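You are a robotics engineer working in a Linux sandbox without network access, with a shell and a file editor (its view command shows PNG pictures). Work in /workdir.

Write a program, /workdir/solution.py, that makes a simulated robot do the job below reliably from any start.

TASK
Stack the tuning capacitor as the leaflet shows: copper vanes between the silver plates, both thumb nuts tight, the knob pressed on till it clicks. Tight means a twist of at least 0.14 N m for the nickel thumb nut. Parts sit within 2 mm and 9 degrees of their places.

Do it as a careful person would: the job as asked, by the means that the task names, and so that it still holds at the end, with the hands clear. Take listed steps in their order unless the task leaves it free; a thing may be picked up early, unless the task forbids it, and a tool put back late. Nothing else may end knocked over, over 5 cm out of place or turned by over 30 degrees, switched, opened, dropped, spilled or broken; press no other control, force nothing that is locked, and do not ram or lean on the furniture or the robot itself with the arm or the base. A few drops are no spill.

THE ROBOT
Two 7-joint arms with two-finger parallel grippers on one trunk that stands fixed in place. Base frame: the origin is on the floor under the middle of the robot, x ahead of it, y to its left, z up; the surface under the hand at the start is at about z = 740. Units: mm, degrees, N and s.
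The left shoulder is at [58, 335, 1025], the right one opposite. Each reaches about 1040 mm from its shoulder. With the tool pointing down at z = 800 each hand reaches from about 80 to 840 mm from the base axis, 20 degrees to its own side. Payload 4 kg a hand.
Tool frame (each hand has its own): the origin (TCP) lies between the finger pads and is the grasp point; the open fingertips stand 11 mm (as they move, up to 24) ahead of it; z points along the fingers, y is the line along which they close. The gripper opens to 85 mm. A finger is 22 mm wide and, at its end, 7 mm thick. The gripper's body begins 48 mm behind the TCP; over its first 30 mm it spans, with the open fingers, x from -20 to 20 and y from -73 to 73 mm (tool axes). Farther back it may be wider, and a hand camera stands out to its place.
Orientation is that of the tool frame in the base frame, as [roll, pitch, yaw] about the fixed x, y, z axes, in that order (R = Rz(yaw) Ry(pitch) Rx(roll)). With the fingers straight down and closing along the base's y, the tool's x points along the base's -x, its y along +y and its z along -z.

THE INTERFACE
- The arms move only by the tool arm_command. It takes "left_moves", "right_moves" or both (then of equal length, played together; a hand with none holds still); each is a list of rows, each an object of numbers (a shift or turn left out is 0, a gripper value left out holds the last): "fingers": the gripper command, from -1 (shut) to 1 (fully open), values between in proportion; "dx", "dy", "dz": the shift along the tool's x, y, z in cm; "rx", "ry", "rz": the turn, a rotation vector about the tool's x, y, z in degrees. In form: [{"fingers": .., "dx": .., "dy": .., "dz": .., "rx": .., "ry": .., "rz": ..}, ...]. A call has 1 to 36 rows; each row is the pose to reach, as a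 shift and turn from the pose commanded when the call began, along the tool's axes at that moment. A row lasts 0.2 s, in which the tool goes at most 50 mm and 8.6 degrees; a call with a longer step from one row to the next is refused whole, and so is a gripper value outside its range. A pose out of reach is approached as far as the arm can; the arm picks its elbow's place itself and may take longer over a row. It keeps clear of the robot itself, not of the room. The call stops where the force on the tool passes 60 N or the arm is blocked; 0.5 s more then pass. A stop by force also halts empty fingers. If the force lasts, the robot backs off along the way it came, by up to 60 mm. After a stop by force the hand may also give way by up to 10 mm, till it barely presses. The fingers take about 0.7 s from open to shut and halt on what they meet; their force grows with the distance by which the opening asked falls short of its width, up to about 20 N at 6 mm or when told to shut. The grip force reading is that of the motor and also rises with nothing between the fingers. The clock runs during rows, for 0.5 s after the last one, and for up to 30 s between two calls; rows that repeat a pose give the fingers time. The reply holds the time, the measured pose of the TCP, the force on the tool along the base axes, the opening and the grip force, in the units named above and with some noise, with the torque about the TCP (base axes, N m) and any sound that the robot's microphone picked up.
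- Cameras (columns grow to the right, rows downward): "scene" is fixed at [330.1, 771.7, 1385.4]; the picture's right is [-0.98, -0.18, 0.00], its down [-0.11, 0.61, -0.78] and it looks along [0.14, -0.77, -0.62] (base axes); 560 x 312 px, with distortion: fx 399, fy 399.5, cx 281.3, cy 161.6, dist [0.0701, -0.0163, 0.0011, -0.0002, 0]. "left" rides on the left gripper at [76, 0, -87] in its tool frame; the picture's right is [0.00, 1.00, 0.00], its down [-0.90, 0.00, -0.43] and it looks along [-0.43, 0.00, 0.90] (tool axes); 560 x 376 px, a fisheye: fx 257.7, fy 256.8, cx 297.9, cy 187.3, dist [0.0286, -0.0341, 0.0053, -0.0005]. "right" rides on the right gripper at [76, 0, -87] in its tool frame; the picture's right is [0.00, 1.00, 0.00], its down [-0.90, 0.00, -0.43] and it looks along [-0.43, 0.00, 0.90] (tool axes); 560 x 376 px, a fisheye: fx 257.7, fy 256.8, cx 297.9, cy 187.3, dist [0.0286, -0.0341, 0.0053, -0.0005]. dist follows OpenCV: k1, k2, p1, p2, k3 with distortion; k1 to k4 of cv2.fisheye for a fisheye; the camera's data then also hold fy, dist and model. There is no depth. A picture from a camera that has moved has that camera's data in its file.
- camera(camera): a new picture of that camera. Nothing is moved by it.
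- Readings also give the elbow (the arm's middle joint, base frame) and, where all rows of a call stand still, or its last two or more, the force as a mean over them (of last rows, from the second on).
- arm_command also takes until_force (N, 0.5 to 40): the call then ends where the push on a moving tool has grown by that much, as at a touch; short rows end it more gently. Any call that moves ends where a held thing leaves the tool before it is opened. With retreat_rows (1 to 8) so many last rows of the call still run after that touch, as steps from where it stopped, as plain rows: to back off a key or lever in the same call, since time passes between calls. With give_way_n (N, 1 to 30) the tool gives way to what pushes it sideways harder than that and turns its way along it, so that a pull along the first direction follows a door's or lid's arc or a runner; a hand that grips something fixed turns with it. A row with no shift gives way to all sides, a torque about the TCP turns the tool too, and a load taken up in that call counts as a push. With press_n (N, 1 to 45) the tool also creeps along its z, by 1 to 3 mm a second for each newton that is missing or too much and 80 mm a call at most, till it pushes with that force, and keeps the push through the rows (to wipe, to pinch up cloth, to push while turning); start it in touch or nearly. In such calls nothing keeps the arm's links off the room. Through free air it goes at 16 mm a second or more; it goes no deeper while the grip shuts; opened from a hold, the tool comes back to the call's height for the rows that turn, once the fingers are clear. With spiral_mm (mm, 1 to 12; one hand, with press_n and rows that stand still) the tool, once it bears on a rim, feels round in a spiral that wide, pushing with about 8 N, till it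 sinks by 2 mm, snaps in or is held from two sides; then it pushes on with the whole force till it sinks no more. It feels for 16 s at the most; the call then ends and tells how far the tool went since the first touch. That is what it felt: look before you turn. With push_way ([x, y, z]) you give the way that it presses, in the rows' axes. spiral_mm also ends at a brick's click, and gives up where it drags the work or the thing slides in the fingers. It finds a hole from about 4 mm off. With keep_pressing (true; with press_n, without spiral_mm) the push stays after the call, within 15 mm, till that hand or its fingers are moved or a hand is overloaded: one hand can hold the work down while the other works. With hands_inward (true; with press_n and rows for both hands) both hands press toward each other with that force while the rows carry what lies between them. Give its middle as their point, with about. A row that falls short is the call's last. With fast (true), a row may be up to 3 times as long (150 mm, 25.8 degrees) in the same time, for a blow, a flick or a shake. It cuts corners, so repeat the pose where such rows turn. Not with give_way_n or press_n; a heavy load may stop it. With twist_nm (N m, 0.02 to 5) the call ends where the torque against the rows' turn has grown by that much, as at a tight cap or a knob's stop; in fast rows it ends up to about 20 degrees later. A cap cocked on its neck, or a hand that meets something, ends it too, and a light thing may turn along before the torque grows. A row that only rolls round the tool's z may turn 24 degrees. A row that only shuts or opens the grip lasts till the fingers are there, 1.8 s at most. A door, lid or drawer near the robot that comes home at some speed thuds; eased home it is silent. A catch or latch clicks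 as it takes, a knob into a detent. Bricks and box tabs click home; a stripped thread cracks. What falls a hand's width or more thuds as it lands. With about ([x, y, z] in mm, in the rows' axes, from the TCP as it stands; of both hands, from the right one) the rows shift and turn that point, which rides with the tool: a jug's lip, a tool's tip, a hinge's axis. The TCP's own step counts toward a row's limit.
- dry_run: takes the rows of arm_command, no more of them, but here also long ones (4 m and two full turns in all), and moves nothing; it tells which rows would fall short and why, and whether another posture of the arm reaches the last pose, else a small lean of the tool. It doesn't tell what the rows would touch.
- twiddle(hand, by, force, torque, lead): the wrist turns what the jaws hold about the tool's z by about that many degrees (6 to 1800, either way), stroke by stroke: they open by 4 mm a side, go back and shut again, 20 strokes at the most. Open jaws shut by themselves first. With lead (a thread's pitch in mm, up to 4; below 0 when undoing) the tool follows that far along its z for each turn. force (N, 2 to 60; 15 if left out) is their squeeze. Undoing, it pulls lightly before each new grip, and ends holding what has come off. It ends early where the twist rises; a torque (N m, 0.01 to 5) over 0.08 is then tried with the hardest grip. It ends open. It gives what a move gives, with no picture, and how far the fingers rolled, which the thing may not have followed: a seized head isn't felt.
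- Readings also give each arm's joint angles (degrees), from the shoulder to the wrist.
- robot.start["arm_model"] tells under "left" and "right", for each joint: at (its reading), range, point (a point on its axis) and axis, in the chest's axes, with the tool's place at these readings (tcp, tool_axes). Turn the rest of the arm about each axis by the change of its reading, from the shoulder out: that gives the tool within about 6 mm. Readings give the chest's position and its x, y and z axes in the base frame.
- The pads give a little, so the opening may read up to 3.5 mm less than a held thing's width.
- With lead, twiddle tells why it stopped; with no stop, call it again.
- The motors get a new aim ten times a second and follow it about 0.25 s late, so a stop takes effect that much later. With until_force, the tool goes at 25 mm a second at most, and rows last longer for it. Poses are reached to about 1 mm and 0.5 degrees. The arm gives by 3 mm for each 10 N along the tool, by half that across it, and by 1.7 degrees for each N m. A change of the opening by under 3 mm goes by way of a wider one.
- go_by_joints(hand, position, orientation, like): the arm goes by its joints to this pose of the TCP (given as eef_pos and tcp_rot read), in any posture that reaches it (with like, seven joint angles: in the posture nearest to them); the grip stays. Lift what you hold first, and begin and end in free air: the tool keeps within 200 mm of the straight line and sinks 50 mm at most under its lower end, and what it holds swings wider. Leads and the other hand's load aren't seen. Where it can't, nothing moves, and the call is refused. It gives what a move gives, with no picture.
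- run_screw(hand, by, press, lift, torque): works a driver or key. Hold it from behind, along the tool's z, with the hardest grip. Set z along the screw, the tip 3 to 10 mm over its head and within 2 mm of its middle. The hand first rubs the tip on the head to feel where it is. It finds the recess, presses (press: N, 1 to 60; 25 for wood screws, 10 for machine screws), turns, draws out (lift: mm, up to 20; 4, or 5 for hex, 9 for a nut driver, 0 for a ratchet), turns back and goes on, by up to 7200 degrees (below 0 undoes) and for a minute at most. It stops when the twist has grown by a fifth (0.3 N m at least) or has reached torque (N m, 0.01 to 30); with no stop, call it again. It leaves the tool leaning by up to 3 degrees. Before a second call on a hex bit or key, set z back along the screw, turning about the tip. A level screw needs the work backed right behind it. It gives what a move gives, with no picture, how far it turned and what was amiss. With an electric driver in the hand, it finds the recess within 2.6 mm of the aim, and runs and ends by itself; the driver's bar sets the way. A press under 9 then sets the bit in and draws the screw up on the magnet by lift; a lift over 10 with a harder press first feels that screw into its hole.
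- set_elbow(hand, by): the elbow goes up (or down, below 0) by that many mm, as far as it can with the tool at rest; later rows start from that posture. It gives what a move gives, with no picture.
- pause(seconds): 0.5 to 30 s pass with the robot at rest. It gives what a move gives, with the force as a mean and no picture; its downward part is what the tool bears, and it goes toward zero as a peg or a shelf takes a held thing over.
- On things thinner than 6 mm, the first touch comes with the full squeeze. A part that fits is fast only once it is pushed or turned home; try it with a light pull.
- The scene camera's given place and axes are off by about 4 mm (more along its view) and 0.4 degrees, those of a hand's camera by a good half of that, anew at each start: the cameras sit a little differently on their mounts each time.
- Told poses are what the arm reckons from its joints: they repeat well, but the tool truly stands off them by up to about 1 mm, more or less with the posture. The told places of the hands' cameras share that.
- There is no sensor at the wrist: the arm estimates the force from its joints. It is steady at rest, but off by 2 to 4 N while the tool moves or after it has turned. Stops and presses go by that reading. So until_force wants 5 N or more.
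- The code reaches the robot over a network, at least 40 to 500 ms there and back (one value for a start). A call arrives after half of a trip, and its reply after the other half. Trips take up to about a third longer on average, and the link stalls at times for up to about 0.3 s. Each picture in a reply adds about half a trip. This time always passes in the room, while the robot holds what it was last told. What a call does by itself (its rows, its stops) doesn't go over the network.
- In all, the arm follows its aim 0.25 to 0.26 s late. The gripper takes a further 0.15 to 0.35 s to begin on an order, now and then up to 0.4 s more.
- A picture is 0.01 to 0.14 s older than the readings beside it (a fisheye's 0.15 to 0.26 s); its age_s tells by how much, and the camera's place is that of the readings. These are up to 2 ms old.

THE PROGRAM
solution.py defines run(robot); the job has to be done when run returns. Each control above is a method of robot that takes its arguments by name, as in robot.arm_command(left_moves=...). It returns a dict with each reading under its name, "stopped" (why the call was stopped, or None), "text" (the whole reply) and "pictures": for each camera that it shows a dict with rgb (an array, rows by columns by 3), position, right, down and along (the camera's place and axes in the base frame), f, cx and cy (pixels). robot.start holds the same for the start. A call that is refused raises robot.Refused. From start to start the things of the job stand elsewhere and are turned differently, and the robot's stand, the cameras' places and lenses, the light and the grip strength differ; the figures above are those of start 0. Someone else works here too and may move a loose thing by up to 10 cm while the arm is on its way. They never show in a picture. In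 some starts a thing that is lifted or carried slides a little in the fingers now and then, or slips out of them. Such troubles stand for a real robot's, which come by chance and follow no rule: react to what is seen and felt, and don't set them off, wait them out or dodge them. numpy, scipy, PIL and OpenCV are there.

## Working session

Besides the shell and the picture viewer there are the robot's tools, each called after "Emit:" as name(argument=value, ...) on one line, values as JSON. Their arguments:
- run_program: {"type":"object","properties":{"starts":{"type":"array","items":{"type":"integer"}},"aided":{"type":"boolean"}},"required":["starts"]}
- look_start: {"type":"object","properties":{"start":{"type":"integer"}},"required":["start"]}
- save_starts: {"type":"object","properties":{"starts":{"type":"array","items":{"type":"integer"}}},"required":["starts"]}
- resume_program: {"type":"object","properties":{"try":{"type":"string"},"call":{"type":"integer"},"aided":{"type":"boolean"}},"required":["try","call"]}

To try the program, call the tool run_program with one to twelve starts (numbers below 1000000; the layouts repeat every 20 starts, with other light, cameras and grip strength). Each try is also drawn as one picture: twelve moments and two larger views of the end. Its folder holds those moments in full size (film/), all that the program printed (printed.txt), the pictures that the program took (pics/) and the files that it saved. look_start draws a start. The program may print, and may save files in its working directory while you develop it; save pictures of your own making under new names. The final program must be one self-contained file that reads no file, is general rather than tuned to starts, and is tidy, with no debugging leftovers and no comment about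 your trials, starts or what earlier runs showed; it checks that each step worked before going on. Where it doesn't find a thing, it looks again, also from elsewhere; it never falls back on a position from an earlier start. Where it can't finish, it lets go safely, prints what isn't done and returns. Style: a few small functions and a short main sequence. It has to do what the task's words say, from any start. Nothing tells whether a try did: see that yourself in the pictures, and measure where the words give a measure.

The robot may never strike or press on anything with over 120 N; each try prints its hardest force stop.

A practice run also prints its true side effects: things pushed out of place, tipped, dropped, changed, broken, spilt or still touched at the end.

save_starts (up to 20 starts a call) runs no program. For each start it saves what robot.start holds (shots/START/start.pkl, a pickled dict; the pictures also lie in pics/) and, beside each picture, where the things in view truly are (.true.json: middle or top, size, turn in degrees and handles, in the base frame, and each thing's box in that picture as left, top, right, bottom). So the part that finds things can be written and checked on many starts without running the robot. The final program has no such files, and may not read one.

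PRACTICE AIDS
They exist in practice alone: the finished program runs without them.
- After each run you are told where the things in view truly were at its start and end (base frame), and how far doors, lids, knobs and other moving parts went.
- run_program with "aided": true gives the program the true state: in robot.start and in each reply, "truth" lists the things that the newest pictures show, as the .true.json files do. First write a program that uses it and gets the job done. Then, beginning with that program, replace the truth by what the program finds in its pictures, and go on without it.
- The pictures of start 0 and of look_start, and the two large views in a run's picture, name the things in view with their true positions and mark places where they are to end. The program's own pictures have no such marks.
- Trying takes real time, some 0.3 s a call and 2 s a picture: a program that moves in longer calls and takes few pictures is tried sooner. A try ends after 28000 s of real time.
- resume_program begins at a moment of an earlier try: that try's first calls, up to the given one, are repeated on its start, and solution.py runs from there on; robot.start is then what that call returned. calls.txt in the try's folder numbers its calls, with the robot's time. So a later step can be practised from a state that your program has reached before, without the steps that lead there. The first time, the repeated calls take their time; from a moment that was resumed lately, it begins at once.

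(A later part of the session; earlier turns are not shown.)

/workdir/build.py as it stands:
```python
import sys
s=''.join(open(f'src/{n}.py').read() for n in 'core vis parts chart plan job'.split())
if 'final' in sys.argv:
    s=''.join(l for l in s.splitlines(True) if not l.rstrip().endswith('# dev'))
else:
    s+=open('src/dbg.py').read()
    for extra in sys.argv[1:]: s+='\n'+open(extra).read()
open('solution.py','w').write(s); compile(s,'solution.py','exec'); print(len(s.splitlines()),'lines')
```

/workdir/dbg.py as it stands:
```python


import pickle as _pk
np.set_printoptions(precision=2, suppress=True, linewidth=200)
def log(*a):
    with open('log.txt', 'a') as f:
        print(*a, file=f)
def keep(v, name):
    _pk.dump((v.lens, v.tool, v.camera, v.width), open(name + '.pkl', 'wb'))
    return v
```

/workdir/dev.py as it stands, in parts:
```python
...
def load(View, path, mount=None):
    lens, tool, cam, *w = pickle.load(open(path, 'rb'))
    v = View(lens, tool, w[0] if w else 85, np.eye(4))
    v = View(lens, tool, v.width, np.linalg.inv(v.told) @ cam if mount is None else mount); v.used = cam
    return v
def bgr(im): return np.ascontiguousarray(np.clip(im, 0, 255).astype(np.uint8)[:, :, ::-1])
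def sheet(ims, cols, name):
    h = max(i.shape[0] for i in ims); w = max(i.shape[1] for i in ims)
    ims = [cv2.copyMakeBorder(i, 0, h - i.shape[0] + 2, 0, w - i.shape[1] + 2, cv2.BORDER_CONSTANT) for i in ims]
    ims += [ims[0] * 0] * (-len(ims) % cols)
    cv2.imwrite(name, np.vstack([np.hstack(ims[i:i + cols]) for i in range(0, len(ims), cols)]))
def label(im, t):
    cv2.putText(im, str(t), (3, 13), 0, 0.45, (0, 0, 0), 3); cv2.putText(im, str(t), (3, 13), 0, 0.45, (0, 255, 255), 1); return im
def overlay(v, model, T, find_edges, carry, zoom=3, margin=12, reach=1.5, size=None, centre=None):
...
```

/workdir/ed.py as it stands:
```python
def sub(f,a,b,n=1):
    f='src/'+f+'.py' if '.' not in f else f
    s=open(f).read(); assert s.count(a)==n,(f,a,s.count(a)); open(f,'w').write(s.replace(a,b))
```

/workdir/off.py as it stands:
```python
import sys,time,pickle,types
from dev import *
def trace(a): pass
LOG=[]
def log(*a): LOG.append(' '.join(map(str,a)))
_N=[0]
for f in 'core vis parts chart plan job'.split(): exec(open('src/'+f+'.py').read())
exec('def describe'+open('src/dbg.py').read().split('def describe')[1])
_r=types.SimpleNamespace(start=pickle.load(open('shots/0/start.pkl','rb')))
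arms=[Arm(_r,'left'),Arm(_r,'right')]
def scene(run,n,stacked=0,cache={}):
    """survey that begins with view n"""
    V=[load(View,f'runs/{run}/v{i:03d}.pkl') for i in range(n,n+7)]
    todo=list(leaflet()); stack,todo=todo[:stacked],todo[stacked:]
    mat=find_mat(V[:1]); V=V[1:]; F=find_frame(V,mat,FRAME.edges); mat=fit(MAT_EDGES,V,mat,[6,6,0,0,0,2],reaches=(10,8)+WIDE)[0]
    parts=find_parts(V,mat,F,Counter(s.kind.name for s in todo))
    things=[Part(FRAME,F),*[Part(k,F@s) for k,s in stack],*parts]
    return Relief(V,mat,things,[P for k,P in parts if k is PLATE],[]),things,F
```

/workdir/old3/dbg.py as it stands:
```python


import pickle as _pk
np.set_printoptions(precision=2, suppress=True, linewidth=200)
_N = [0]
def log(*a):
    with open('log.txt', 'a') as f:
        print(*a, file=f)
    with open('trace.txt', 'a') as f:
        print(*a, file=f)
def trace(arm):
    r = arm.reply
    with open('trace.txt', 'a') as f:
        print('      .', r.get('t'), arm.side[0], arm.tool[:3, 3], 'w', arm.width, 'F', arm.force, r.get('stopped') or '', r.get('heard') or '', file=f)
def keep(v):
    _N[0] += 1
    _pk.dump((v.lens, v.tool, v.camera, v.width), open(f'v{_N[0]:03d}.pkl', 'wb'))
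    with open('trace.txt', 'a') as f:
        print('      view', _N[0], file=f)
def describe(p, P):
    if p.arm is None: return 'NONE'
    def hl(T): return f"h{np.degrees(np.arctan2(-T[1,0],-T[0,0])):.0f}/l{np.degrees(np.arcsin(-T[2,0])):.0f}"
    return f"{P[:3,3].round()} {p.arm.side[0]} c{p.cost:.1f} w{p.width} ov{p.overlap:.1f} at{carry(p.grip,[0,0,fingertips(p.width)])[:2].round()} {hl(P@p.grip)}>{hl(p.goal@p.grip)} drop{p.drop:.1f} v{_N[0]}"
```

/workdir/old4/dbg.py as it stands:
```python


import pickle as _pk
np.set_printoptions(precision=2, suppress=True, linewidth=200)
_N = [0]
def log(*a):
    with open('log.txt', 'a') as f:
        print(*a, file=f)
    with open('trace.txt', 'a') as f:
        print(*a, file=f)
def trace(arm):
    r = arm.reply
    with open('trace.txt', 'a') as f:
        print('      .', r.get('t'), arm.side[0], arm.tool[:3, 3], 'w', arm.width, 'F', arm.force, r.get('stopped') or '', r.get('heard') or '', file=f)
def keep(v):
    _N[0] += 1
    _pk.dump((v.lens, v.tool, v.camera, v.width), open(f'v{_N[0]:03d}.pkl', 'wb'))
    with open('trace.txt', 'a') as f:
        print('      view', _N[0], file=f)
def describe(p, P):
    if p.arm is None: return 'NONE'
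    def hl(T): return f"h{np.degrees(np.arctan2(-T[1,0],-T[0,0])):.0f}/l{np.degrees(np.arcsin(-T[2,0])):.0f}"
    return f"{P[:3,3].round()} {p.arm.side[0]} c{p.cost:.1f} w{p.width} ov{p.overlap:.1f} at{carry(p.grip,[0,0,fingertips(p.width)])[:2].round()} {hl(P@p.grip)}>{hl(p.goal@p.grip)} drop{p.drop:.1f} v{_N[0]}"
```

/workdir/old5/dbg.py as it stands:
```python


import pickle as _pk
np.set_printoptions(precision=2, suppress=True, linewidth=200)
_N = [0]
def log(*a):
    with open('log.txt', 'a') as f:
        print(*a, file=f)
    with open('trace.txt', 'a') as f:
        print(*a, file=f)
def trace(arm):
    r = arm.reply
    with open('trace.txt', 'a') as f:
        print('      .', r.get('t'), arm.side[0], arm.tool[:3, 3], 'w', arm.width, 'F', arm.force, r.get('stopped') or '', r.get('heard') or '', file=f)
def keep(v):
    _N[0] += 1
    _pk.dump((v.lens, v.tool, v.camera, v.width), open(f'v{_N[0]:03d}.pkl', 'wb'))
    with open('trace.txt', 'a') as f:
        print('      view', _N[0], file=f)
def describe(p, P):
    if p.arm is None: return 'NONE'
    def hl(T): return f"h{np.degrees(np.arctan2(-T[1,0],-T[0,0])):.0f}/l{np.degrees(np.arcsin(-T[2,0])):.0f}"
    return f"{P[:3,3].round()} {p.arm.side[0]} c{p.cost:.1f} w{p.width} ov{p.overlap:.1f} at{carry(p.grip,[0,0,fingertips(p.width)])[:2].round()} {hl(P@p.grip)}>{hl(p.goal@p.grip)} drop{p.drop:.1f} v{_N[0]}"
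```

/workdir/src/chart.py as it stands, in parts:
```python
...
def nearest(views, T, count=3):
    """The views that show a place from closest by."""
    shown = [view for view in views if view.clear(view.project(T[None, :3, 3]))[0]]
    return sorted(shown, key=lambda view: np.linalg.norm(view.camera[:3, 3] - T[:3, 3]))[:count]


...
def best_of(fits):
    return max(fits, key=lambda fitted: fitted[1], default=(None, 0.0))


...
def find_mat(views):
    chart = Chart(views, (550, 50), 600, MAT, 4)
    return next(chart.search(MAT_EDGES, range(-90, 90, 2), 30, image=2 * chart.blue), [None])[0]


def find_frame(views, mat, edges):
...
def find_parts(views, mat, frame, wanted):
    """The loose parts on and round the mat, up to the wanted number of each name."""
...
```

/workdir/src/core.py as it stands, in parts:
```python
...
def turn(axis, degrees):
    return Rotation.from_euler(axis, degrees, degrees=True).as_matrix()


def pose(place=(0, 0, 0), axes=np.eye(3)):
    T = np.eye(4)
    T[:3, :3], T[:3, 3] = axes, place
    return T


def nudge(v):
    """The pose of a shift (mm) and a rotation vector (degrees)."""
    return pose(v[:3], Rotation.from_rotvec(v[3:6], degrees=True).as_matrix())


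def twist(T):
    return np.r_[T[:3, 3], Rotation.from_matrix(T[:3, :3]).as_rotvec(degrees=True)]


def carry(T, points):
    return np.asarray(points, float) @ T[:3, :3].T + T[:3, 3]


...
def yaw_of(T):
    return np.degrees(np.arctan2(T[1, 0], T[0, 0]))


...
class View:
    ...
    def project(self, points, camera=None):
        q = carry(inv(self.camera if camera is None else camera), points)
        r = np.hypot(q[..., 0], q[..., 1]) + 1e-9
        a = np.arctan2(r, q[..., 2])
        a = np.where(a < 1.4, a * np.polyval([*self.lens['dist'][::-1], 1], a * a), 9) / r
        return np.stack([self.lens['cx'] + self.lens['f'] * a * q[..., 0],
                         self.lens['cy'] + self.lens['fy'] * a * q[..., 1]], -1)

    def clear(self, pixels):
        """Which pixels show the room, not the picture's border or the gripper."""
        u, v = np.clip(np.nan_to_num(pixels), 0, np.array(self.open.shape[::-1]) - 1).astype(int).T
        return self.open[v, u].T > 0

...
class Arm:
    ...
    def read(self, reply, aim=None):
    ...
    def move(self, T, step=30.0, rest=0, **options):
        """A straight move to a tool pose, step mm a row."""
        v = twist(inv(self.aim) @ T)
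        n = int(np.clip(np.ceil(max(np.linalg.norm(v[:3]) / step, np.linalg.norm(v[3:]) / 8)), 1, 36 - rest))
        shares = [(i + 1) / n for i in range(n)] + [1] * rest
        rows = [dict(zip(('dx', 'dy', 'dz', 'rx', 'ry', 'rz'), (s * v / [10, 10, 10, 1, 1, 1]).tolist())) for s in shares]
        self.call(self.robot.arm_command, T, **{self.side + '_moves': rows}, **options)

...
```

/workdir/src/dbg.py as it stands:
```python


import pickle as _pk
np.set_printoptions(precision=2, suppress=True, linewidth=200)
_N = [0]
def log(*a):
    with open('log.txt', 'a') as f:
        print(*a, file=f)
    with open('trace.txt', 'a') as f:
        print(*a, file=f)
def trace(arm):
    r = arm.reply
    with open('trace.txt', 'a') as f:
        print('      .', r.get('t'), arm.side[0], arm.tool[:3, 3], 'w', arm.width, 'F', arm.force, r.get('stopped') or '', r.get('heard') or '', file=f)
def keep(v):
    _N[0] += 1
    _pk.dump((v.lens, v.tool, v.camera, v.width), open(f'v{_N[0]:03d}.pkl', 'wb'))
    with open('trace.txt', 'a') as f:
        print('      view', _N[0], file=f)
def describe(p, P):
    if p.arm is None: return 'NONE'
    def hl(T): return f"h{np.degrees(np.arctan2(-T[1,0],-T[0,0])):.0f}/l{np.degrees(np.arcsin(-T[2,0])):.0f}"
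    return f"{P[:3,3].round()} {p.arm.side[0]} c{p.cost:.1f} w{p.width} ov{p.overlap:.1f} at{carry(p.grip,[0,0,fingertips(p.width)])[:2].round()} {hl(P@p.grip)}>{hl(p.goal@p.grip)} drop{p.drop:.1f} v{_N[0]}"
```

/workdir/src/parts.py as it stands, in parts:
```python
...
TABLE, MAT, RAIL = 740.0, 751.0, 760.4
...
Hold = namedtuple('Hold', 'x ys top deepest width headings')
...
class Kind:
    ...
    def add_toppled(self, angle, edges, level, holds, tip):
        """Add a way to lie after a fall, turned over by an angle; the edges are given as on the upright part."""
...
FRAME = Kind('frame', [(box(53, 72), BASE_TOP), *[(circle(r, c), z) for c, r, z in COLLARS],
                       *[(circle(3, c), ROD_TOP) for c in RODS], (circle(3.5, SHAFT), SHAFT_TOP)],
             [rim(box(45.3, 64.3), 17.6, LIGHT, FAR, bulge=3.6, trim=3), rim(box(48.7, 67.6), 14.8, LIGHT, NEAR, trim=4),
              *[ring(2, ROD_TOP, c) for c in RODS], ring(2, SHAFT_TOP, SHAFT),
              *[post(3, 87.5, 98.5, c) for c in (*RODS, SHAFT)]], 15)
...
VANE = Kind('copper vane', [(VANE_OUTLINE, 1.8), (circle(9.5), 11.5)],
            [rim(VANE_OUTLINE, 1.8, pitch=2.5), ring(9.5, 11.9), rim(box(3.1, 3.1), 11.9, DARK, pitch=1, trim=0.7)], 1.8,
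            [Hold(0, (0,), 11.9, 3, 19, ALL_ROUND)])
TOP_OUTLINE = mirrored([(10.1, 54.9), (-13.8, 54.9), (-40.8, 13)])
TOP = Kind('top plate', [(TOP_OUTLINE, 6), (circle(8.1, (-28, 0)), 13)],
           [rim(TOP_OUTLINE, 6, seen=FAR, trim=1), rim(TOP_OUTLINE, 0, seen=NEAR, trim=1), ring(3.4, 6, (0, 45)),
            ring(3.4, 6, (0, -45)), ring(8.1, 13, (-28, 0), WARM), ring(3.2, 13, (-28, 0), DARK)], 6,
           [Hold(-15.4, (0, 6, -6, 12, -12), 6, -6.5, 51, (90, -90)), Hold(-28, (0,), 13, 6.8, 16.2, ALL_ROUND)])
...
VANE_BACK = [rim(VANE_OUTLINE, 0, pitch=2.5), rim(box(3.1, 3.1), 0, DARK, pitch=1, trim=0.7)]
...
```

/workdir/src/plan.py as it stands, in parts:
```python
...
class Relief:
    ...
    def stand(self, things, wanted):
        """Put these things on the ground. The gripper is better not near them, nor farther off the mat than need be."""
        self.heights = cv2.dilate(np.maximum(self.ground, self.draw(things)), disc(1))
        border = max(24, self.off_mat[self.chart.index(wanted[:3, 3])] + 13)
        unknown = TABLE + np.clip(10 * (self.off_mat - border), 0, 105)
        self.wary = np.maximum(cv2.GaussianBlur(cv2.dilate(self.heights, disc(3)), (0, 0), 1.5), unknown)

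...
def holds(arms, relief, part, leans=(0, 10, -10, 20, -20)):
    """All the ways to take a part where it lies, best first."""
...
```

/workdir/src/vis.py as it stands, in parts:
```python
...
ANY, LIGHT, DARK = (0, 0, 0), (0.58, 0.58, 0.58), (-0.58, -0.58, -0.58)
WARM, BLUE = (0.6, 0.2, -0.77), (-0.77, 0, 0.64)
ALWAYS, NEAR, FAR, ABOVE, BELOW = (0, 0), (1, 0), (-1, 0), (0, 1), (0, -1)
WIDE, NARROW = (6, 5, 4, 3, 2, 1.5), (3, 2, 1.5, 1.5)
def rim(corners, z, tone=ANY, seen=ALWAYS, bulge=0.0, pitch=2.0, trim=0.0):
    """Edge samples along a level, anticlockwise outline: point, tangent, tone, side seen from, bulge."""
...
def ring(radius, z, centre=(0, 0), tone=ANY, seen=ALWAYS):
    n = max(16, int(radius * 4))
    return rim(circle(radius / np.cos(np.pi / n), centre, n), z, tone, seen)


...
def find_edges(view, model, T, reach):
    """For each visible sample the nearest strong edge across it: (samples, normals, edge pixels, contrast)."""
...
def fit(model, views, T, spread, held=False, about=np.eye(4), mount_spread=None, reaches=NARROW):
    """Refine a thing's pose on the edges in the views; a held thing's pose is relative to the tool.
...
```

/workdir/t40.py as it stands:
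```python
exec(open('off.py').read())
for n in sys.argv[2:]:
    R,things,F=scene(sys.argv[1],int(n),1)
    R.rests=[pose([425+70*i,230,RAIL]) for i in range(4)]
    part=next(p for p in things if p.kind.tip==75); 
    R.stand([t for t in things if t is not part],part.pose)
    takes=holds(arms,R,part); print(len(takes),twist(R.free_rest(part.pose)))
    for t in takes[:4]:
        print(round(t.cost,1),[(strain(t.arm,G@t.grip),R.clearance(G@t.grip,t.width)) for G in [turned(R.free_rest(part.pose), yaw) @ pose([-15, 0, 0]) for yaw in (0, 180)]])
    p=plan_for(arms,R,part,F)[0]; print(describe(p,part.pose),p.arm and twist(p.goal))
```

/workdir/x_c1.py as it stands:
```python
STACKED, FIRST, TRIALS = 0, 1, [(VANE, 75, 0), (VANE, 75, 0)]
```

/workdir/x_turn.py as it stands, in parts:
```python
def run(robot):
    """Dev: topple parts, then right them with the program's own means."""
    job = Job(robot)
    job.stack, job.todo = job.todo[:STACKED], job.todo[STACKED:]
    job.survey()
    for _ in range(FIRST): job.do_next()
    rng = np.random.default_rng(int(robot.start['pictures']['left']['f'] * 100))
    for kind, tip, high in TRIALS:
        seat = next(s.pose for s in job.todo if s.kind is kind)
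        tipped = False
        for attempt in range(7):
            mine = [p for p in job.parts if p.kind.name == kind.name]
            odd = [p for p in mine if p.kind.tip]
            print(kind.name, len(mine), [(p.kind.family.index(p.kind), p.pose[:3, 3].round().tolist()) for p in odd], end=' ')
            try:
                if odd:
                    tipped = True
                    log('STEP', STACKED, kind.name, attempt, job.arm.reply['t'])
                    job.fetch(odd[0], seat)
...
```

```bash
cd /workdir && grep  "view\|^frame" runs/033_start10/trace.txt | tr -s ' ' | cut -c1-9| tr '\n' ' ' | sed 's/view //g' | cut -c1-300
```

```text
 1  2  3  4  5  6  7 frame [55  8  9  10  11  12  13  14  15  16  17  18  19  20  21  22  23  24  25  26  27  28  29 frame [55  30  31  32  33  34  35  36 frame [55  37  38  39  40  41  42  43 frame [55  44  45  46  47  48  49  50 frame [55  51  52  53  54  55  56  57 frame [55  58  59  60  61  62  
```

```bash
cd /workdir && python t40.py 033_start10 23 30 37 44 | sed 's/np.float64//g' | cut -c1-220
```

```text
8 [565.  230.  760.4   0.    0.    0. ]
3.9 [((0.011273493824882528), (0.0, (0.0))), ((0.01578009098087368), (0.0, (0.0)))]
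4.1 [((0.015189019300096451), (0.0, (0.0))), ((0.010814762591554046), (0.0, (0.0)))]
4.1 [((0.005660532070338771), (0.0, (0.0))), ((0.029841029906088133), (0.0, (0.0)))]
4.2 [((0.02627624640661369), (0.0, (0.0))), ((0.0046605474293553465), (0.0, (0.0)))]
[447.  91. 751.] l c4.0 w52.5 ov2.8 at[15. -4.] h128/l0>h75/l0 drop0.0 v0 [580.  230.  760.4   0.    0.  180. ]
15 [565.  230.  760.4   0.    0.    0. ]
3.9 [((0.03590470732131024), (0.0, (0.0))), ((0.003221654945084824), (0.0, (0.0)))]
3.9 [((0.003407651316659779), (0.0, (0.0))), ((0.03702840431820671), (0.0, (0.0)))]
3.9 [((0.05655468804487385), (0.0, (0.0))), ((0.0010029135939852048), (0.0, (0.0)))]
4.0 [((0.0012827148256752395), (0.0, (0.0))), ((0.061977261295189684), (0.0, (0.0)))]
[451.  69. 751.] l c4.0 w52.5 ov2.8 at[15.  4.] h-165/l0>h105/l0 drop0.0 v0 [580.  230.  760.4   0.    0.  180. ]
15 [565.  230.  760.4   0.    0.    0. ]
3.9 [((0.011273493824882528), (0.0, (0.0))), ((0.01578009098087368), (0.0, (0.0)))]
3.9 [((0.03590470732131024), (0.0, (0.0))), ((0.003221654945084824), (0.0, (0.0)))]
3.9 [((0.005660532070338771), (0.0, (0.0))), ((0.029841029906088133), (0.0, (0.0)))]
3.9 [((0.05655468804487385), (0.0, (0.0))), ((0.0010029135939852048), (0.0, (0.0)))]
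[440. 113. 751.] l c4.0 w52.5 ov2.8 at[15. -4.] h169/l0>h-105/l0 drop0.0 v0 [550.  230.  760.4   0.    0.    0. ]
0 [565.  230.  760.4   0.    0.    0. ]
NONE None
```

```bash
cd /workdir && python - <<'EOF'
from ed import sub
sub('parts',"""SLANTING = VANE.add_toppled(163, VANE_BACK, 9, [Hold(x, (y * side,), 3.4, 0.6, 52.5, ((angle - 90) * side, (angle + 90) * side))
                                                for x, y, angle in ((9.7, 14.8, 30), (15, 4.1, 15)) for side in (1, -1)], 75)
""","""SLANTING = VANE.add_toppled(163, VANE_BACK, 9,
                            [Hold(x, (y * side,), top, 0.6, 52.5, (across * side - 90, across * side + 90)) for side in (1, -1)
                             for x, y, top, across in ((9.7, 14.8, 3.4, 30), (15, 4.1, 3, 15))], 75)
""")
EOF
python build.py x_turn.py x_c1.py; grep -n "view 22$" -B3 -A12 runs/033_start10/trace.txt | cut -c1-70 | tail -12; grep -c . runs/033_start10/calls.txt; sed -n 150,175p runs/033_start10/calls.txt | tr '\n' ';' | sed 's/ s / /g;s/arm_command/a/g'
```

```text
1408 lines
133-  frame [ 0.15  0.49 -0.15  0.    0.   -0.03] 0.93
134-  on frame [-0.04 -0.21  2.01  0.    0.    0.25] 0.94
135-STEP 0 copper vane 0 324.6
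136-  push [448.  50. 751.] l c0.0 w0 ov0.0 at[49. 32.] h170/l0>h170/l
137-      . 330.7 l [431.   -5.8 905.2] w 44.9 F [ 2.4  0.5 -0.2]  
138-      . 332.2 l [431.3  -6.4 905. ] w 0.0 F [ 2.5 -0.5 -1. ]  
139-      . 337.6 l [431.3  -6.6 789.3] w 0.0 F [-1.2  2.   1. ]  
140-      . 339.6 l [430.9  -5.8 775.6] w 0.0 F [1.3 0.  1. ]  
141-      . 343.5 l [440.3  43.2 776.5] w 0.0 F [-1.1 -0.2 -1.2]  
142-      . 344.5 l [440.   43.2 786.5] w 0.0 F [-1.  -0.4 -3. ]  
143-      . 346.0 l [440.   42.8 905.6] w 0.0 F [-1.1 -0.5 -3. ]  
144-MISHAP the copper vane lay too close to something and was pushed c
579
150 299.1 a;151 299.2 camera;152 300.2 a;153 301.6 a;154 303.4 go_by_joints;155 305.0 a;156 305.1 camera;157 306.7 a;158 306.8 camera;159 307.8 a;160 308.7 a;161 309.5 a;162 310.5 a;163 313.8 a;164 318.2 a;165 319.4 a;166 320.3 a;167 321.7 a;168 322.9 a;169 323.0 camera;170 324.6 a;171 324.7 camera;172 330.7 go_by_joints;173 332.2 a;174 337.6 a;175 339.6 a;
```

```bash
cd /workdir && python - <<'EOF'
from ed import sub
sub('x_turn.py',"    for _ in range(FIRST)","    job.rests += [pose([*r, RAIL]) for r in RESTS]\n    for _ in range(FIRST)")
open('x_c1.py','w').write("STACKED, FIRST, RESTS, TRIALS = 1, 0, [(565, 230)], [(VANE, 75, 0), (VANE, 75, 0)]\n")
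EOF
python build.py x_turn.py x_c1.py
```

```text
1409 lines
```

Emit:
resume_program(try="033_start10", call=171)

```text
start 10: the program ran to its end; ended at 877 s after 279 calls; force stops 0; side effects: none; picture: runs/034_start10/film.png
truly, at the start (base frame, mm): capacitor frame middle [556.0, 35.0, 802.0], turned -90.0 degrees; fixed plate middle [425.0, 230.0, 761.0], turned -90.0 degrees; brass spacer middle [726.0, 85.0, 745.0], turned 89.0 degrees; brass spacer middle [377.0, 280.0, 756.0], turned 127.0 degrees; copper moving vane middle [405.0, -154.0, 757.0], turned 92.0 degrees; fixed plate middle [495.0, 230.0, 761.0], turned -90.0 degrees; brass spacer middle [341.0, 95.0, 745.0], turned -62.0 degrees; brass spacer middle [408.0, 41.0, 756.0], turned 57.0 degrees; copper moving vane middle [514.0, -170.0, 757.0], turned -90.0 degrees; fixed plate middle [565.0, 230.0, 761.0], turned -90.0 degrees; brass spacer middle [343.0, 309.0, 745.0], turned 88.0 degrees; brass spacer middle [731.0, -107.0, 746.0], turned -11.0 degrees; copper moving vane middle [602.0, -170.0, 757.0], turned -90.0 degrees; fixed plate middle [635.0, 230.0, 761.0], turned -90.0 degrees; brass spacer middle [384.0, 213.0, 756.0], turned -174.0 degrees; brass spacer middle [444.0, 117.0, 756.0], turned -33.0 degrees
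truly, at the end (base frame, mm): capacitor frame middle [556.0, 35.0, 802.0], turned -90.0 degrees; fixed plate middle [425.0, 230.0, 761.0], turned -90.0 degrees; brass spacer middle [726.0, 85.0, 745.0], turned 89.0 degrees; brass spacer middle [377.0, 280.0, 756.0], turned 127.0 degrees; copper moving vane middle [419.0, -134.0, 757.0], turned 107.0 degrees; fixed plate middle [495.0, 230.0, 761.0], turned -90.0 degrees; brass spacer middle [341.0, 95.0, 745.0], turned -62.0 degrees; brass spacer middle [400.0, 40.0, 756.0], turned 58.0 degrees; copper moving vane middle [514.0, -170.0, 757.0], turned -90.0 degrees; fixed plate middle [573.0, 35.0, 784.0], turned -90.0 degrees; brass spacer middle [343.0, 309.0, 745.0], turned 88.0 degrees; brass spacer middle [731.0, -107.0, 746.0], turned -11.0 degrees; copper moving vane middle [451.0, 81.0, 757.0], turned 59.0 degrees; fixed plate middle [635.0, 230.0, 761.0], turned -90.0 degrees; brass spacer middle [384.0, 213.0, 756.0], turned -174.0 degrees; brass spacer middle [444.0, 117.0, 756.0], turned -33.0 degrees
copper vane 3 [(1, [447.0, 50.0, 751.0])] M: copper vane lay wrongly and had to be laid anew
copper vane 3 [(2, [580.0, 230.0, 751.0])] M: copper vane lay wrongly and had to be laid anew
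copper vane 3 [] DONE
copper vane 3 [] toppled
copper vane 3 [(1, [421.0, -9.0, 751.0])] M: copper vane lay wrongly and had to be laid anew
copper vane 3 [(2, [576.0, 229.0, 751.0])] M: copper vane lay wrongly and had to be laid anew
copper vane 3 [] DONE
```

```bash
cd /workdir && cp -r src old6 && echo "STACKED, FIRST, RESTS, TRIALS = 0, 0, [], [(NUT, 55, 0), (KNOB, 55, 0), (TOP, 75, 0), (NUT, 75, 40)]" > x_c1.py && sed -i 's/for attempt in range(7):/for attempt in range(6):/' x_turn.py && python build.py x_turn.py x_c1.py
```

```text
1409 lines
```

Emit:
run_program(starts=[2,6,9])

```text
start 2: the program ran to its end; ended at 893 s after 450 calls; force stops 0; side effects: none; picture: runs/035_start2/film.png
truly, at the start (base frame, mm): capacitor frame middle [456.0, 85.0, 802.0], turned -90.0 degrees; fixed plate middle [325.0, 280.0, 761.0], turned -90.0 degrees; brass spacer middle [234.0, 320.0, 746.0], turned -29.0 degrees; brass spacer middle [577.0, -10.0, 756.0], turned -160.0 degrees; copper moving vane middle [326.0, -120.0, 757.0], turned -90.0 degrees; fixed plate middle [395.0, 280.0, 761.0], turned -90.0 degrees; brass spacer middle [239.0, -71.0, 745.0], turned -27.0 degrees; brass spacer middle [272.0, 205.0, 756.0], turned -109.0 degrees; copper moving vane middle [414.0, -120.0, 757.0], turned -90.0 degrees; fixed plate middle [465.0, 280.0, 761.0], turned -90.0 degrees; brass spacer middle [466.0, 183.0, 756.0], turned -34.0 degrees; brass spacer middle [525.0, -53.0, 756.0], turned 66.0 degrees; copper moving vane middle [502.0, -120.0, 757.0], turned -90.0 degrees; fixed plate middle [535.0, 280.0, 761.0], turned -90.0 degrees; brass spacer middle [257.0, 274.0, 746.0], turned -71.0 degrees; brass spacer middle [545.0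, -23.0, 756.0], turned 87.0 degrees
truly, at the end (base frame, mm): capacitor frame middle [457.0, 84.0, 802.0], turned -89.0 degrees; fixed plate middle [325.0, 280.0, 761.0], turned -90.0 degrees; brass spacer middle [234.0, 320.0, 746.0], turned -29.0 degrees; brass spacer middle [577.0, -10.0, 756.0], turned -160.0 degrees; copper moving vane middle [326.0, -120.0, 757.0], turned -90.0 degrees; fixed plate middle [395.0, 280.0, 761.0], turned -90.0 degrees; brass spacer middle [239.0, -71.0, 745.0], turned -27.0 degrees; brass spacer middle [272.0, 205.0, 756.0], turned -109.0 degrees; copper moving vane middle [410.0, -123.0, 757.0], turned -90.0 degrees; fixed plate middle [465.0, 280.0, 761.0], turned -90.0 degrees; brass spacer middle [466.0, 183.0, 756.0], turned -33.0 degrees; brass spacer middle [545.0, -16.0, 756.0], turned 74.0 degrees; copper moving vane middle [510.0, -133.0, 757.0], turned -112.0 degrees; fixed plate middle [535.0, 280.0, 761.0], turned -90.0 degrees; brass spacer middle [257.0, 274.0, 746.0], turned -71.0 degrees; brass spacer middle [555.0, -26.0, 756.0], turned 91.0 degrees
thumb nut 2 [] toppled
thumb nut 2 [(2, [549.0, 180.0, 751.0])] M: thumb nut lay wrongly and had to be laid anew
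thumb nut 2 [] DONE
knob 1 [] toppled
knob 1 [(2, [544.0, 184.0, 751.0])] M: knob lay wrongly and had to be laid anew
knob 1 [] DONE
top plate 1 [] M: rt lies where the fingers cannot take it
top plate 1 [] toppled
top plate 1 [(1, [490.0, -48.0, 751.0])] M: top plate lay too close to something and was pushed clear
top plate 1 [(1, [457.0, -69.0, 751.0])] M: top plate lay too close to something and was pushed clear
top plate 1 [(1, [487.0, -100.0, 751.0])] M: top plate lay too close to something and was pushed clear
top plate 1 [(1, [506.0, -63.0, 751.0])] M: top plate lay too close to something and was pushed clear
thumb nut 2 [] M: rt lies where the fingers cannot take it
thumb nut 2 [] M: rt lies where the fingers cannot take it
thumb nut 2 [] M: rt lies where the fingers cannot take it

start 6: the program ran to its end; ended at 1111 s after 551 calls; force stops 0; side effects: none; picture: runs/035_start6/film.png
truly, at the start (base frame, mm): capacitor frame middle [506.0, 85.0, 802.0], turned -90.0 degrees; fixed plate middle [375.0, 280.0, 761.0], turned -90.0 degrees; brass spacer middle [611.0, 2.0, 756.0], turned -9.0 degrees; brass spacer middle [431.0, 197.0, 756.0], turned -178.0 degrees; copper moving vane middle [376.0, -120.0, 757.0], turned -90.0 degrees; fixed plate middle [445.0, 280.0, 761.0], turned -90.0 degrees; brass spacer middle [416.0, 23.0, 756.0], turned 40.0 degrees; brass spacer middle [644.0, 174.0, 756.0], turned -98.0 degrees; copper moving vane middle [464.0, -120.0, 757.0], turned -90.0 degrees; fixed plate middle [515.0, 280.0, 761.0], turned -90.0 degrees; brass spacer middle [663.0, -62.0, 745.0], turned 4.0 degrees; brass spacer middle [305.0, -160.0, 745.0], turned 107.0 degrees; copper moving vane middle [552.0,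 -120.0, 757.0], turned -90.0 degrees; fixed plate middle [585.0, 280.0, 761.0], turned -90.0 degrees; brass spacer middle [285.0, 69.0, 746.0], turned 54.0 degrees; brass spacer middle [306.0, -83.0, 745.0], turned 15.0 degrees
truly, at the end (base frame, mm): capacitor frame middle [506.0, 85.0, 802.0], turned -90.0 degrees; fixed plate middle [375.0, 280.0, 761.0], turned -90.0 degrees; brass spacer middle [611.0, 2.0, 756.0], turned -9.0 degrees; brass spacer middle [431.0, 197.0, 756.0], turned -178.0 degrees; copper moving vane middle [376.0, -120.0, 757.0], turned -90.0 degrees; fixed plate middle [445.0, 280.0, 761.0], turned -90.0 degrees; brass spacer middle [416.0, 23.0, 756.0], turned 40.0 degrees; brass spacer middle [644.0, 174.0, 756.0], turned -98.0 degrees; copper moving vane middle [464.0, -120.0, 757.0], turned -90.0 degrees; fixed plate middle [515.0, 280.0, 761.0], turned -90.0 degrees; brass spacer middle [663.0, -62.0, 745.0], turned 4.0 degrees; brass spacer middle [305.0, -160.0, 745.0], turned 107.0 degrees; copper moving vane middle [552.0, -120.0, 757.0], turned -90.0 degrees; fixed plate middle [585.0, 280.0, 761.0], turned -90.0 degrees; brass spacer middle [285.0, 69.0, 746.0], turned 54.0 degrees; brass spacer middle [306.0, -83.0, 745.0], turned 15.0 degrees
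thumb nut 2 [] M: thumb nut is not where it was
thumb nut 2 [] toppled
thumb nut 2 [(2, [600.0, -60.0, 751.0])] M: thumb nut lay wrongly and had to be laid anew
thumb nut 2 [] DONE
knob 1 [] toppled
knob 1 [(2, [600.0, -53.0, 751.0])] M: knob lay wrongly and had to be laid anew
knob 1 [] DONE
top plate 1 [] toppled
top plate 1 [] toppled
top plate 1 [(1, [331.0, -23.0, 751.0])] M: top plate lay too close to something and was pushed clear
top plate 1 [] DONE
thumb nut 2 [] M: rt lies where the fingers cannot take it
thumb nut 2 [] toppled
thumb nut 2 [(1, [598.0, -190.0, 751.0])] M: thumb nut lay wrongly and had to be laid anew
thumb nut 2 [(2, [605.0, -54.0, 751.0])] M: thumb nut lay wrongly and had to be laid anew
thumb nut 2 [] DONE

start 9: the program ran to its end; ended at 715 s after 339 calls; force stops 0; side effects: none; picture: runs/035_start9/film.png
truly, at the start (base frame, mm): capacitor frame middle [561.0, 138.0, 802.0], turned -91.0 degrees; fixed plate middle [432.0, 334.0, 761.0], turned -91.0 degrees; brass spacer middle [447.0, 173.0, 756.0], turned 71.0 degrees; brass spacer middle [574.0, 230.0, 756.0], turned -5.0 degrees; copper moving vane middle [419.0, -62.0, 757.0], turned 25.0 degrees; fixed plate middle [502.0, 333.0, 761.0], turned -91.0 degrees; brass spacer middle [360.0, 28.0, 746.0], turned -97.0 degrees; brass spacer middle [746.0, 341.0, 746.0], turned 91.0 degrees; copper moving vane middle [518.0, -67.0, 757.0], turned -91.0 degrees; fixed plate middle [572.0, 333.0, 761.0], turned -91.0 degrees; brass spacer middle [344.0, 270.0, 745.0], turned -153.0 degrees; brass spacer middle [357.0, 160.0, 745.0], turned 116.0 degrees; copper moving vane middle [606.0, -68.0, 757.0], turned -91.0 degrees; fixed plate middle [642.0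, 332.0, 761.0], turned -91.0 degrees; brass spacer middle [506.0, 25.0, 756.0], turned -101.0 degrees; brass spacer middle [689.0, 288.0, 756.0], turned 53.0 degrees
truly, at the end (base frame, mm): capacitor frame middle [561.0, 138.0, 802.0], turned -91.0 degrees; fixed plate middle [432.0, 334.0, 761.0], turned -91.0 degrees; brass spacer middle [438.0, 176.0, 756.0], turned 74.0 degrees; brass spacer middle [574.0, 230.0, 756.0], turned -5.0 degrees; copper moving vane middle [419.0, -62.0, 757.0], turned 25.0 degrees; fixed plate middle [500.0, 338.0, 761.0], turned -96.0 degrees; brass spacer middle [360.0, 28.0, 746.0], turned -97.0 degrees; brass spacer middle [746.0, 341.0, 746.0], turned 91.0 degrees; copper moving vane middle [518.0, -67.0, 757.0], turned -91.0 degrees; fixed plate middle [572.0, 333.0, 761.0], turned -91.0 degrees; brass spacer middle [344.0, 270.0, 745.0], turned -153.0 degrees; brass spacer middle [357.0, 160.0, 745.0], turned 116.0 degrees; copper moving vane middle [606.0, -68.0, 757.0], turned -91.0 degrees; fixed plate middle [642.0, 332.0, 761.0], turned -91.0 degrees; brass spacer middle [506.0, 25.0, 756.0], turned -101.0 degrees; brass spacer middle [689.0, 288.0, 756.0], turned 53.0 degrees
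thumb nut 2 [] toppled
thumb nut 2 [(2, [653.0, 230.0, 751.0])] M: thumb nut lay wrongly and had to be laid anew
thumb nut 2 [] DONE
knob 1 [] toppled
knob 1 [(2, [656.0, 234.0, 751.0])] M: knob lay wrongly and had to be laid anew
knob 1 [] DONE
top plate 1 [] toppled
top plate 1 [(1, [493.0, 143.0, 751.0])] M: top plate lay too close to something and was pushed clear
top plate 1 [] DONE
thumb nut 2 [] M: rt lies where the fingers cannot take it
thumb nut 2 [] M: rt lies where the fingers cannot take it
thumb nut 2 [] M: rt lies where the fingers cannot take it
```

```bash
cd /workdir && for s in 2 6 9; do echo "== $s"; grep  "view\|^frame\|found top\|topple top\|push" runs/035_start$s/trace.txt | tr -s ' ' | awk '/view/{v=$2;next} /^frame/{printf "\nsurvey@%d ", v-6;next} {printf "%s; ", substr($0,1,110)}' | grep top | sed 's/False//g;s/top plate//g' | tail -8; echo; done
```

```text
== 2
survey@53  found  0 0  [585.75 100.1 760.4 0. 0. -9.09] 0.73 0.95; topple  [586. 100. 760.] l c2.8 w51 ov7.0 at[-15. -12.] h81/l30>h45/l-75 drop0.0 v59; 
survey@63  found  0 1  [490.06 -47.62 751. 0. 0. -52.27] 0.85 0.82;  push [490. -48. 751.] l c0.1 w0 ov0.0 at[-1. 76.] h110/l0>h110/l0 drop0.0 v69 [443.08 -64.72]; MISHAP the  lay too close to something and was pushed clear; 
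survey@70  found  0 1  [457.2 -68.62 751. 0. 0. -46.03] 0.75 0.85;  push [457. -69. 751.] l c0.1 w0 ov0.0 at[-57. 8.] h120/l0>h120/l0 drop0.0 v76 [ 482.2 -111.92]; MISHAP the  lay too close to something and was pushed clear; 
survey@77  found  0 1  [487.31 -99.8 751. 0. 0. -36.86] 0.67 0.88;  push [ 487. -100. 751.] l c0.0 w0 ov0.0 at[ 12. -73.] h80/l0>h80/l0 drop0.0 v83 [495.99 -50.56]; MISHAP the  lay too close to something and was pushed clear; 
survey@84  found  0 1  [505.88 -63.32 751. 0. 0. -38. ] 0.85 0.85;  push [506. -63. 751.] l c0.0 w0 ov0.0 at[39. 21.] h160/l0>h160/l0 drop0.0 v90 [458.89 -46.22]; MISHAP the  lay too close to something and was pushed clear; 
survey@91  found  0 1  [478.97 -52.37 751. 0. 0. -18.79] 0.69 0.87; 
survey@98  found  0 1  [478.89 -52.64 751. 0. 0. -18.85] 0.87 0.84; 
survey@105  found  0 1  [478.95 -52.69 751. 0. 0. -18.96] 0.73 0.89; 

== 6
survey@55  found  0 0  [619.26 84.32 760.4 0. 0. 0.15] 0.82 0.97; topple  [619. 84. 760.] l c2.4 w51 ov9.5 at[-15. 5.] h90/l30>h45/l-75 drop0.0 v61; 
survey@65  found  0 0  [462.23 169.73 761.39 -11.31 2.07 -65.95] 0.81 0.75; topple  [462. 170. 761.] r c3.5 w16.2 ov4.7 at[-24. 7.] h-2/l23>h-30/l-75 drop0.0 v71; 
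survey@80  found  0 1  [331.24 -23.13 750.7 0.48 -21.83 12.38] 0.79 0.82;  push [331. -23. 751.] l c9.3 w0 ov0.0 at[-46. 62.] h120/l0>h120/l0 drop0.0 v86 [356.24 -66.43]; MISHAP the  lay too close to something and was pushed clear; 
survey@87  found  0 0  [340.45 -49.64 751. 0. 0. -5.17] 0.75 0.87; 
survey@94  found  0 0  [340.12 -49.03 751. 0. 0. -4.76] 0.75 0.9; 
survey@104  found  0 1  [ 576.87 279.21 751. -0. -0. -179.8 ] 0.62 0.51;  found  0 0  [340.19 -49.55 751. 0. 0. -4.74] 0.6 0.86; 
survey@114  found  0 0  [340.32 -49.39 751. 0. 0. -4.81] 0.81 0.9; 
survey@124  found  0 0  [340.37 -49.87 751. 0. 0. -4.76] 0.7 0.88; 

== 9
survey@16  found  0 0  [673.73 135.91 760.4 0. 0. -0.51] 0.84 0.91; 
survey@26  found  0 0  [673.63 135.94 760.4 0. 0. -0.34] 0.79 0.89; 
survey@36  found  0 0  [673.7 135.84 760.4 0. 0. -0.54] 0.79 0.92; 
survey@46  found  0 0  [673.84 135.99 760.4 0. 0. -0.55] 0.84 0.93; topple  [674. 136. 760.] l c2.4 w51 ov9.5 at[-15. -5.] h-91/l30>h-90/l-75 drop0.0 v52; 
survey@56  found  0 1  [493.09 142.5 751. 0. 0. -4.12] 0.81 0.89;  push [493. 143. 751.] l c0.1 w0 ov0.0 at[-18. 74.] h170/l0>h170/l0 drop0.0 v62 [484.4 93.26]; MISHAP the  lay too close to something and was pushed clear; 
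survey@63  found  0 0  [496.8 105.32 758.44 0.26 3.07 -0.43] 0.77 0.7; 
survey@70  found  0 1  [495.63 104.99 751. 0. 0. 0.34] 0.81 0.79; 
survey@77  found  0 1  [495.76 105.4 751. 0. 0. 0.39] 0.81 0.76; 
```

```bash
cd /workdir && cat > t42.py <<'EOF'
exec(open('off.py').read())
ims=[]
for run,n in (('035_start2',63),('035_start6',65),('035_start6',80),('035_start6',87),('035_start9',56),('035_start9',63)):
    LOG.clear(); R,things,F=scene(run,n)
    part=next(p for p in things if p.kind.name=='top plate')
    V=[load(View,f'runs/{run}/v{i:03d}.pkl') for i in range(n+1,n+7)]
    ims+=[label(overlay(v,part.kind.edges,part.pose,find_edges,carry,zoom=2,size=(150,130)),f'{run[9:]}/{n} {part.kind.tip}') for v in nearest(V,part.pose)[:2]]
    R.stand([t for t in things if t is not part],part.pose)
    if part.kind.tip: print(run,n,len(holds(arms,R,part)),len(holds(arms,R,part,[30])),[a for a,b in zip(LOG,LOG[1:]) if 'found top' in b])
k=TOP.family[1]; print(k.outline.round(1).tolist(), k.hull[k.hull[:,2]<7].round(1).tolist()[:6])
sheet(ims,4,'v/s.png')
EOF
python t42.py
```

```text
035_start2 63 9 2 ['     ways [0.68, 0.82]']
035_start6 80 0 0 ['     ways [0.8, 0.82]']
035_start9 56 0 0 ['     ways [0.83, 0.89]']
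[[11.3, -54.9], [11.3, 54.9], [-13.3, 54.9], [-39.6, 13.0], [-39.6, -13.0], [-13.3, -54.9]] [[-13.3, 54.9, 5.4], [11.3, 54.9, 5.9], [10.0, 54.9, 0.1], [11.3, -54.9, 5.9], [10.0, -54.9, 0.1], [-13.3, -54.9, 5.4]]
```

View /workdir/v/s.png

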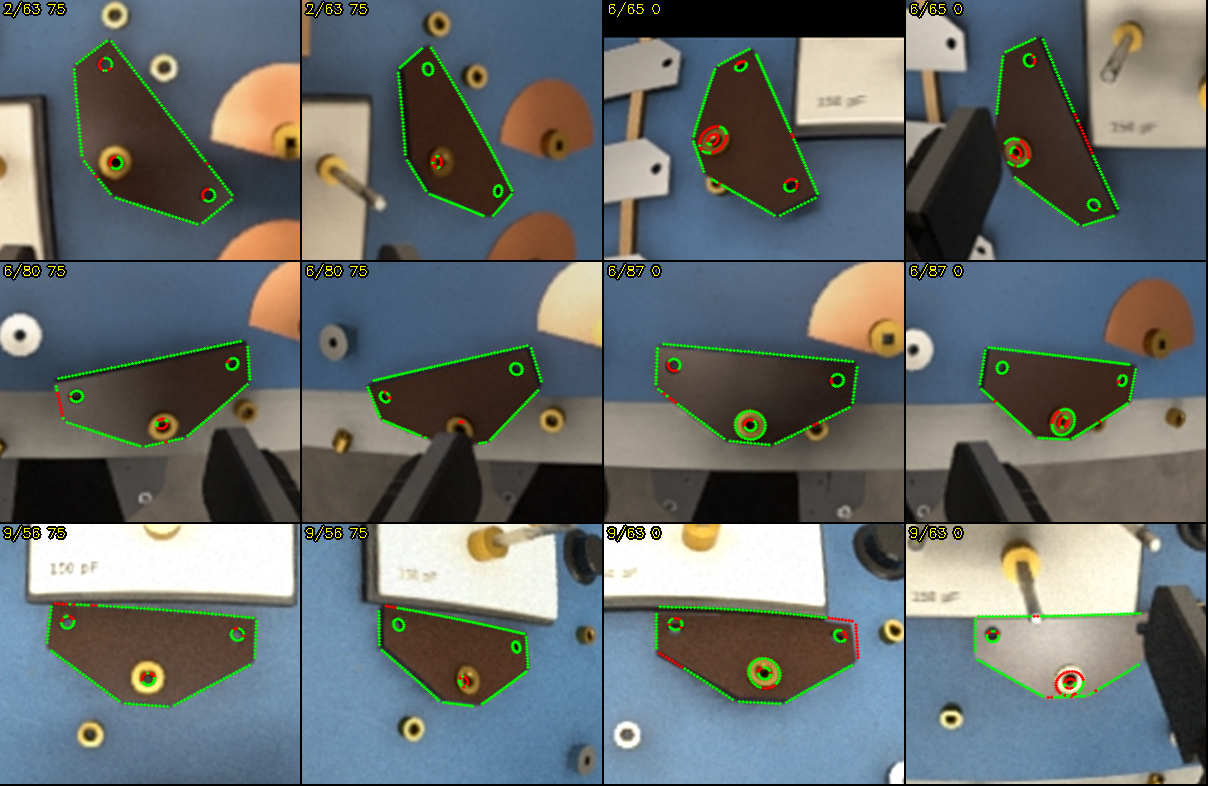

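```bash
cd /workdir && cat > t43.py <<'EOF'
exec(open('off.py').read())
import pickle
ims=[]; data=[]
for run,n in (('035_start2',53),('035_start2',63),('035_start6',65),('035_start6',80),('035_start6',87),('035_start9',46),('035_start9',56),('035_start9',63)):
    V=[load(View,f'runs/{run}/v{i:03d}.pkl') for i in range(n,n+7)]
    mat=find_mat(V[:1]); V=V[1:]; F=find_frame(V,mat,FRAME.edges)
    part=find_parts(V,mat,F,Counter({'top plate':1}))[0]
    data.append((run,n,part.pose))
    for v in nearest(V,part.pose)[:3]:
        c=v.project(carry(part.pose,[[-24,0,10]]))[0]; z=4
        M=np.array([[z,0,-(c[0]-25)*z],[0,z,-(c[1]-22)*z]]); ims.append(label(cv2.warpAffine(bgr(v.rgb),M,(200,176),flags=cv2.INTER_CUBIC),f'{run[9:]}/{n}'))
pickle.dump(data,open('tops.pkl','wb'))
sheet(ims,6,'v/s.png')
EOF
python t43.py
```

```text
(no output)
```

View /workdir/v/s.png

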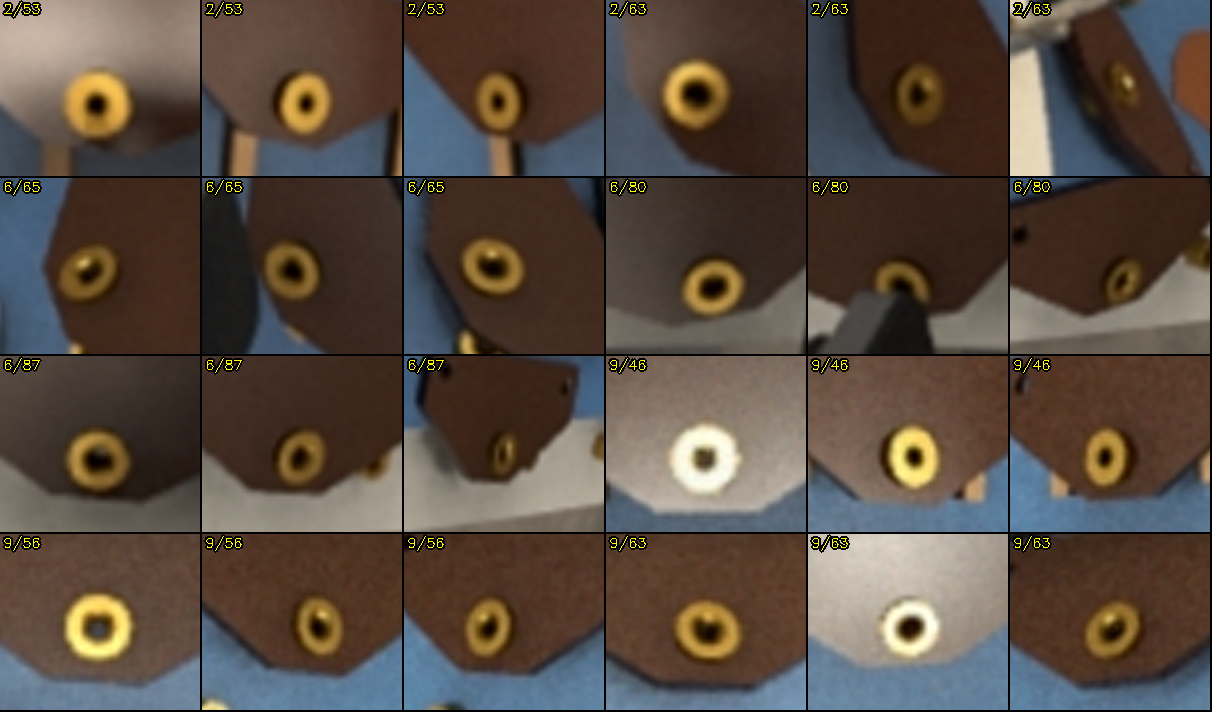

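```bash
cd /workdir && cat > t44.py <<'EOF'
exec(open('off.py').read())
import pickle
base=[rim(TOP_OUTLINE, 0, seen=FAR, trim=1), rim(TOP_OUTLINE, 6, seen=NEAR, trim=1),ring(3.4, 0, (0, 45)), ring(3.4, 0, (0, -45))]
def model(e): 
    k=TOP.add_toppled(167,e,10,[],75); TOP.family.pop(); return k.edges
B=model(base)
for run,n,P in pickle.load(open('tops.pkl','rb')):
    if n in (53,46): continue
    V=nearest([load(View,f'runs/{run}/v{i:03d}.pkl') for i in range(n+1,n+7)],P)
    G=pose([*P[:2,3],MAT],turn('z',yaw_of(P)))
    Q,s=best_of(fit(B,V,G@nudge(np.r_[0,0,z,0,t,0]),[4,4,6,8,8,4],reaches=WIDE) for z in (0,-4,4) for t in (0,-12,12))
    out=[]
    for tone,rs in ((WARM,np.arange(7,9,.25)),(DARK,np.arange(2.6,5,.2))):
        sc=[]
        for r in rs:
            for z in np.arange(-4,2.1,.5):
                M=model([ring(r,z,(-28,0),tone)]); e=[find_edges(v,M,Q,2) for v in V]
                d=np.concatenate([np.abs(np.sum(x[1]*(v.project(carry(Q,x[0]))-x[2]),1))+3*(x[3]<8) for v,x in zip(V,e)])
                sc.append((round(float(np.minimum(d,1.5).mean()),2),round(float(r),2),float(z)))
        out.append(min(sc))
    print(run,n,twist(Q).round(1),round(s,2),out)
EOF
python t44.py
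```

```text
035_start2 63 [490.  -47.4 751.3   0.8   1.  -52.3] 0.86 [(0.54, 8.25, -4.0), (0.46, 3.4, -2.0)]
035_start6 65 [462.1 169.1 759.1 -18.1  -8.2 -64.5] 0.9 [(0.35, 8.0, -4.0), (0.45, 3.6, -3.5)]
035_start6 80 [331.2 -23.1 750.7   0.5 -21.7  12.4] 0.96 [(0.17, 8.25, -4.0), (0.37, 4.0, -4.0)]
035_start6 87 [341.  -49.3 749.8  -0.3 -11.2  -5. ] 0.93 [(0.41, 8.0, -4.0), (0.45, 3.4, -2.5)]
035_start9 56 [493.  142.4 751.3  -0.2   0.9  -4.1] 0.94 [(0.22, 8.25, -4.0), (0.4, 3.8, -3.5)]
035_start9 63 [497.  105.3 756.1   0.3  -8.9  -0.5] 0.83 [(0.87, 8.0, -4.0), (0.57, 3.4, -4.0)]
```

```bash
cd /workdir && sed -i 's/np.arange(-4,2.1,.5)/np.arange(-9,-1.9,.5)/' t44.py && python t44.py
```

```text
035_start2 63 [490.  -47.4 751.3   0.8   1.  -52.3] 0.86 [(0.54, 8.25, -4.0), (0.46, 3.4, -2.0)]
035_start6 65 [462.1 169.1 759.1 -18.1  -8.2 -64.5] 0.9 [(0.33, 8.25, -4.5), (0.45, 3.6, -3.5)]
035_start6 80 [331.2 -23.1 750.7   0.5 -21.7  12.4] 0.96 [(0.17, 8.25, -4.0), (0.37, 4.0, -4.0)]
035_start6 87 [341.  -49.3 749.8  -0.3 -11.2  -5. ] 0.93 [(0.41, 8.0, -4.0), (0.45, 3.4, -2.5)]
035_start9 56 [493.  142.4 751.3  -0.2   0.9  -4.1] 0.94 [(0.22, 8.25, -4.0), (0.4, 3.8, -3.5)]
035_start9 63 [497.  105.3 756.1   0.3  -8.9  -0.5] 0.83 [(0.79, 7.5, -6.0), (0.57, 3.4, -4.5)]
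```

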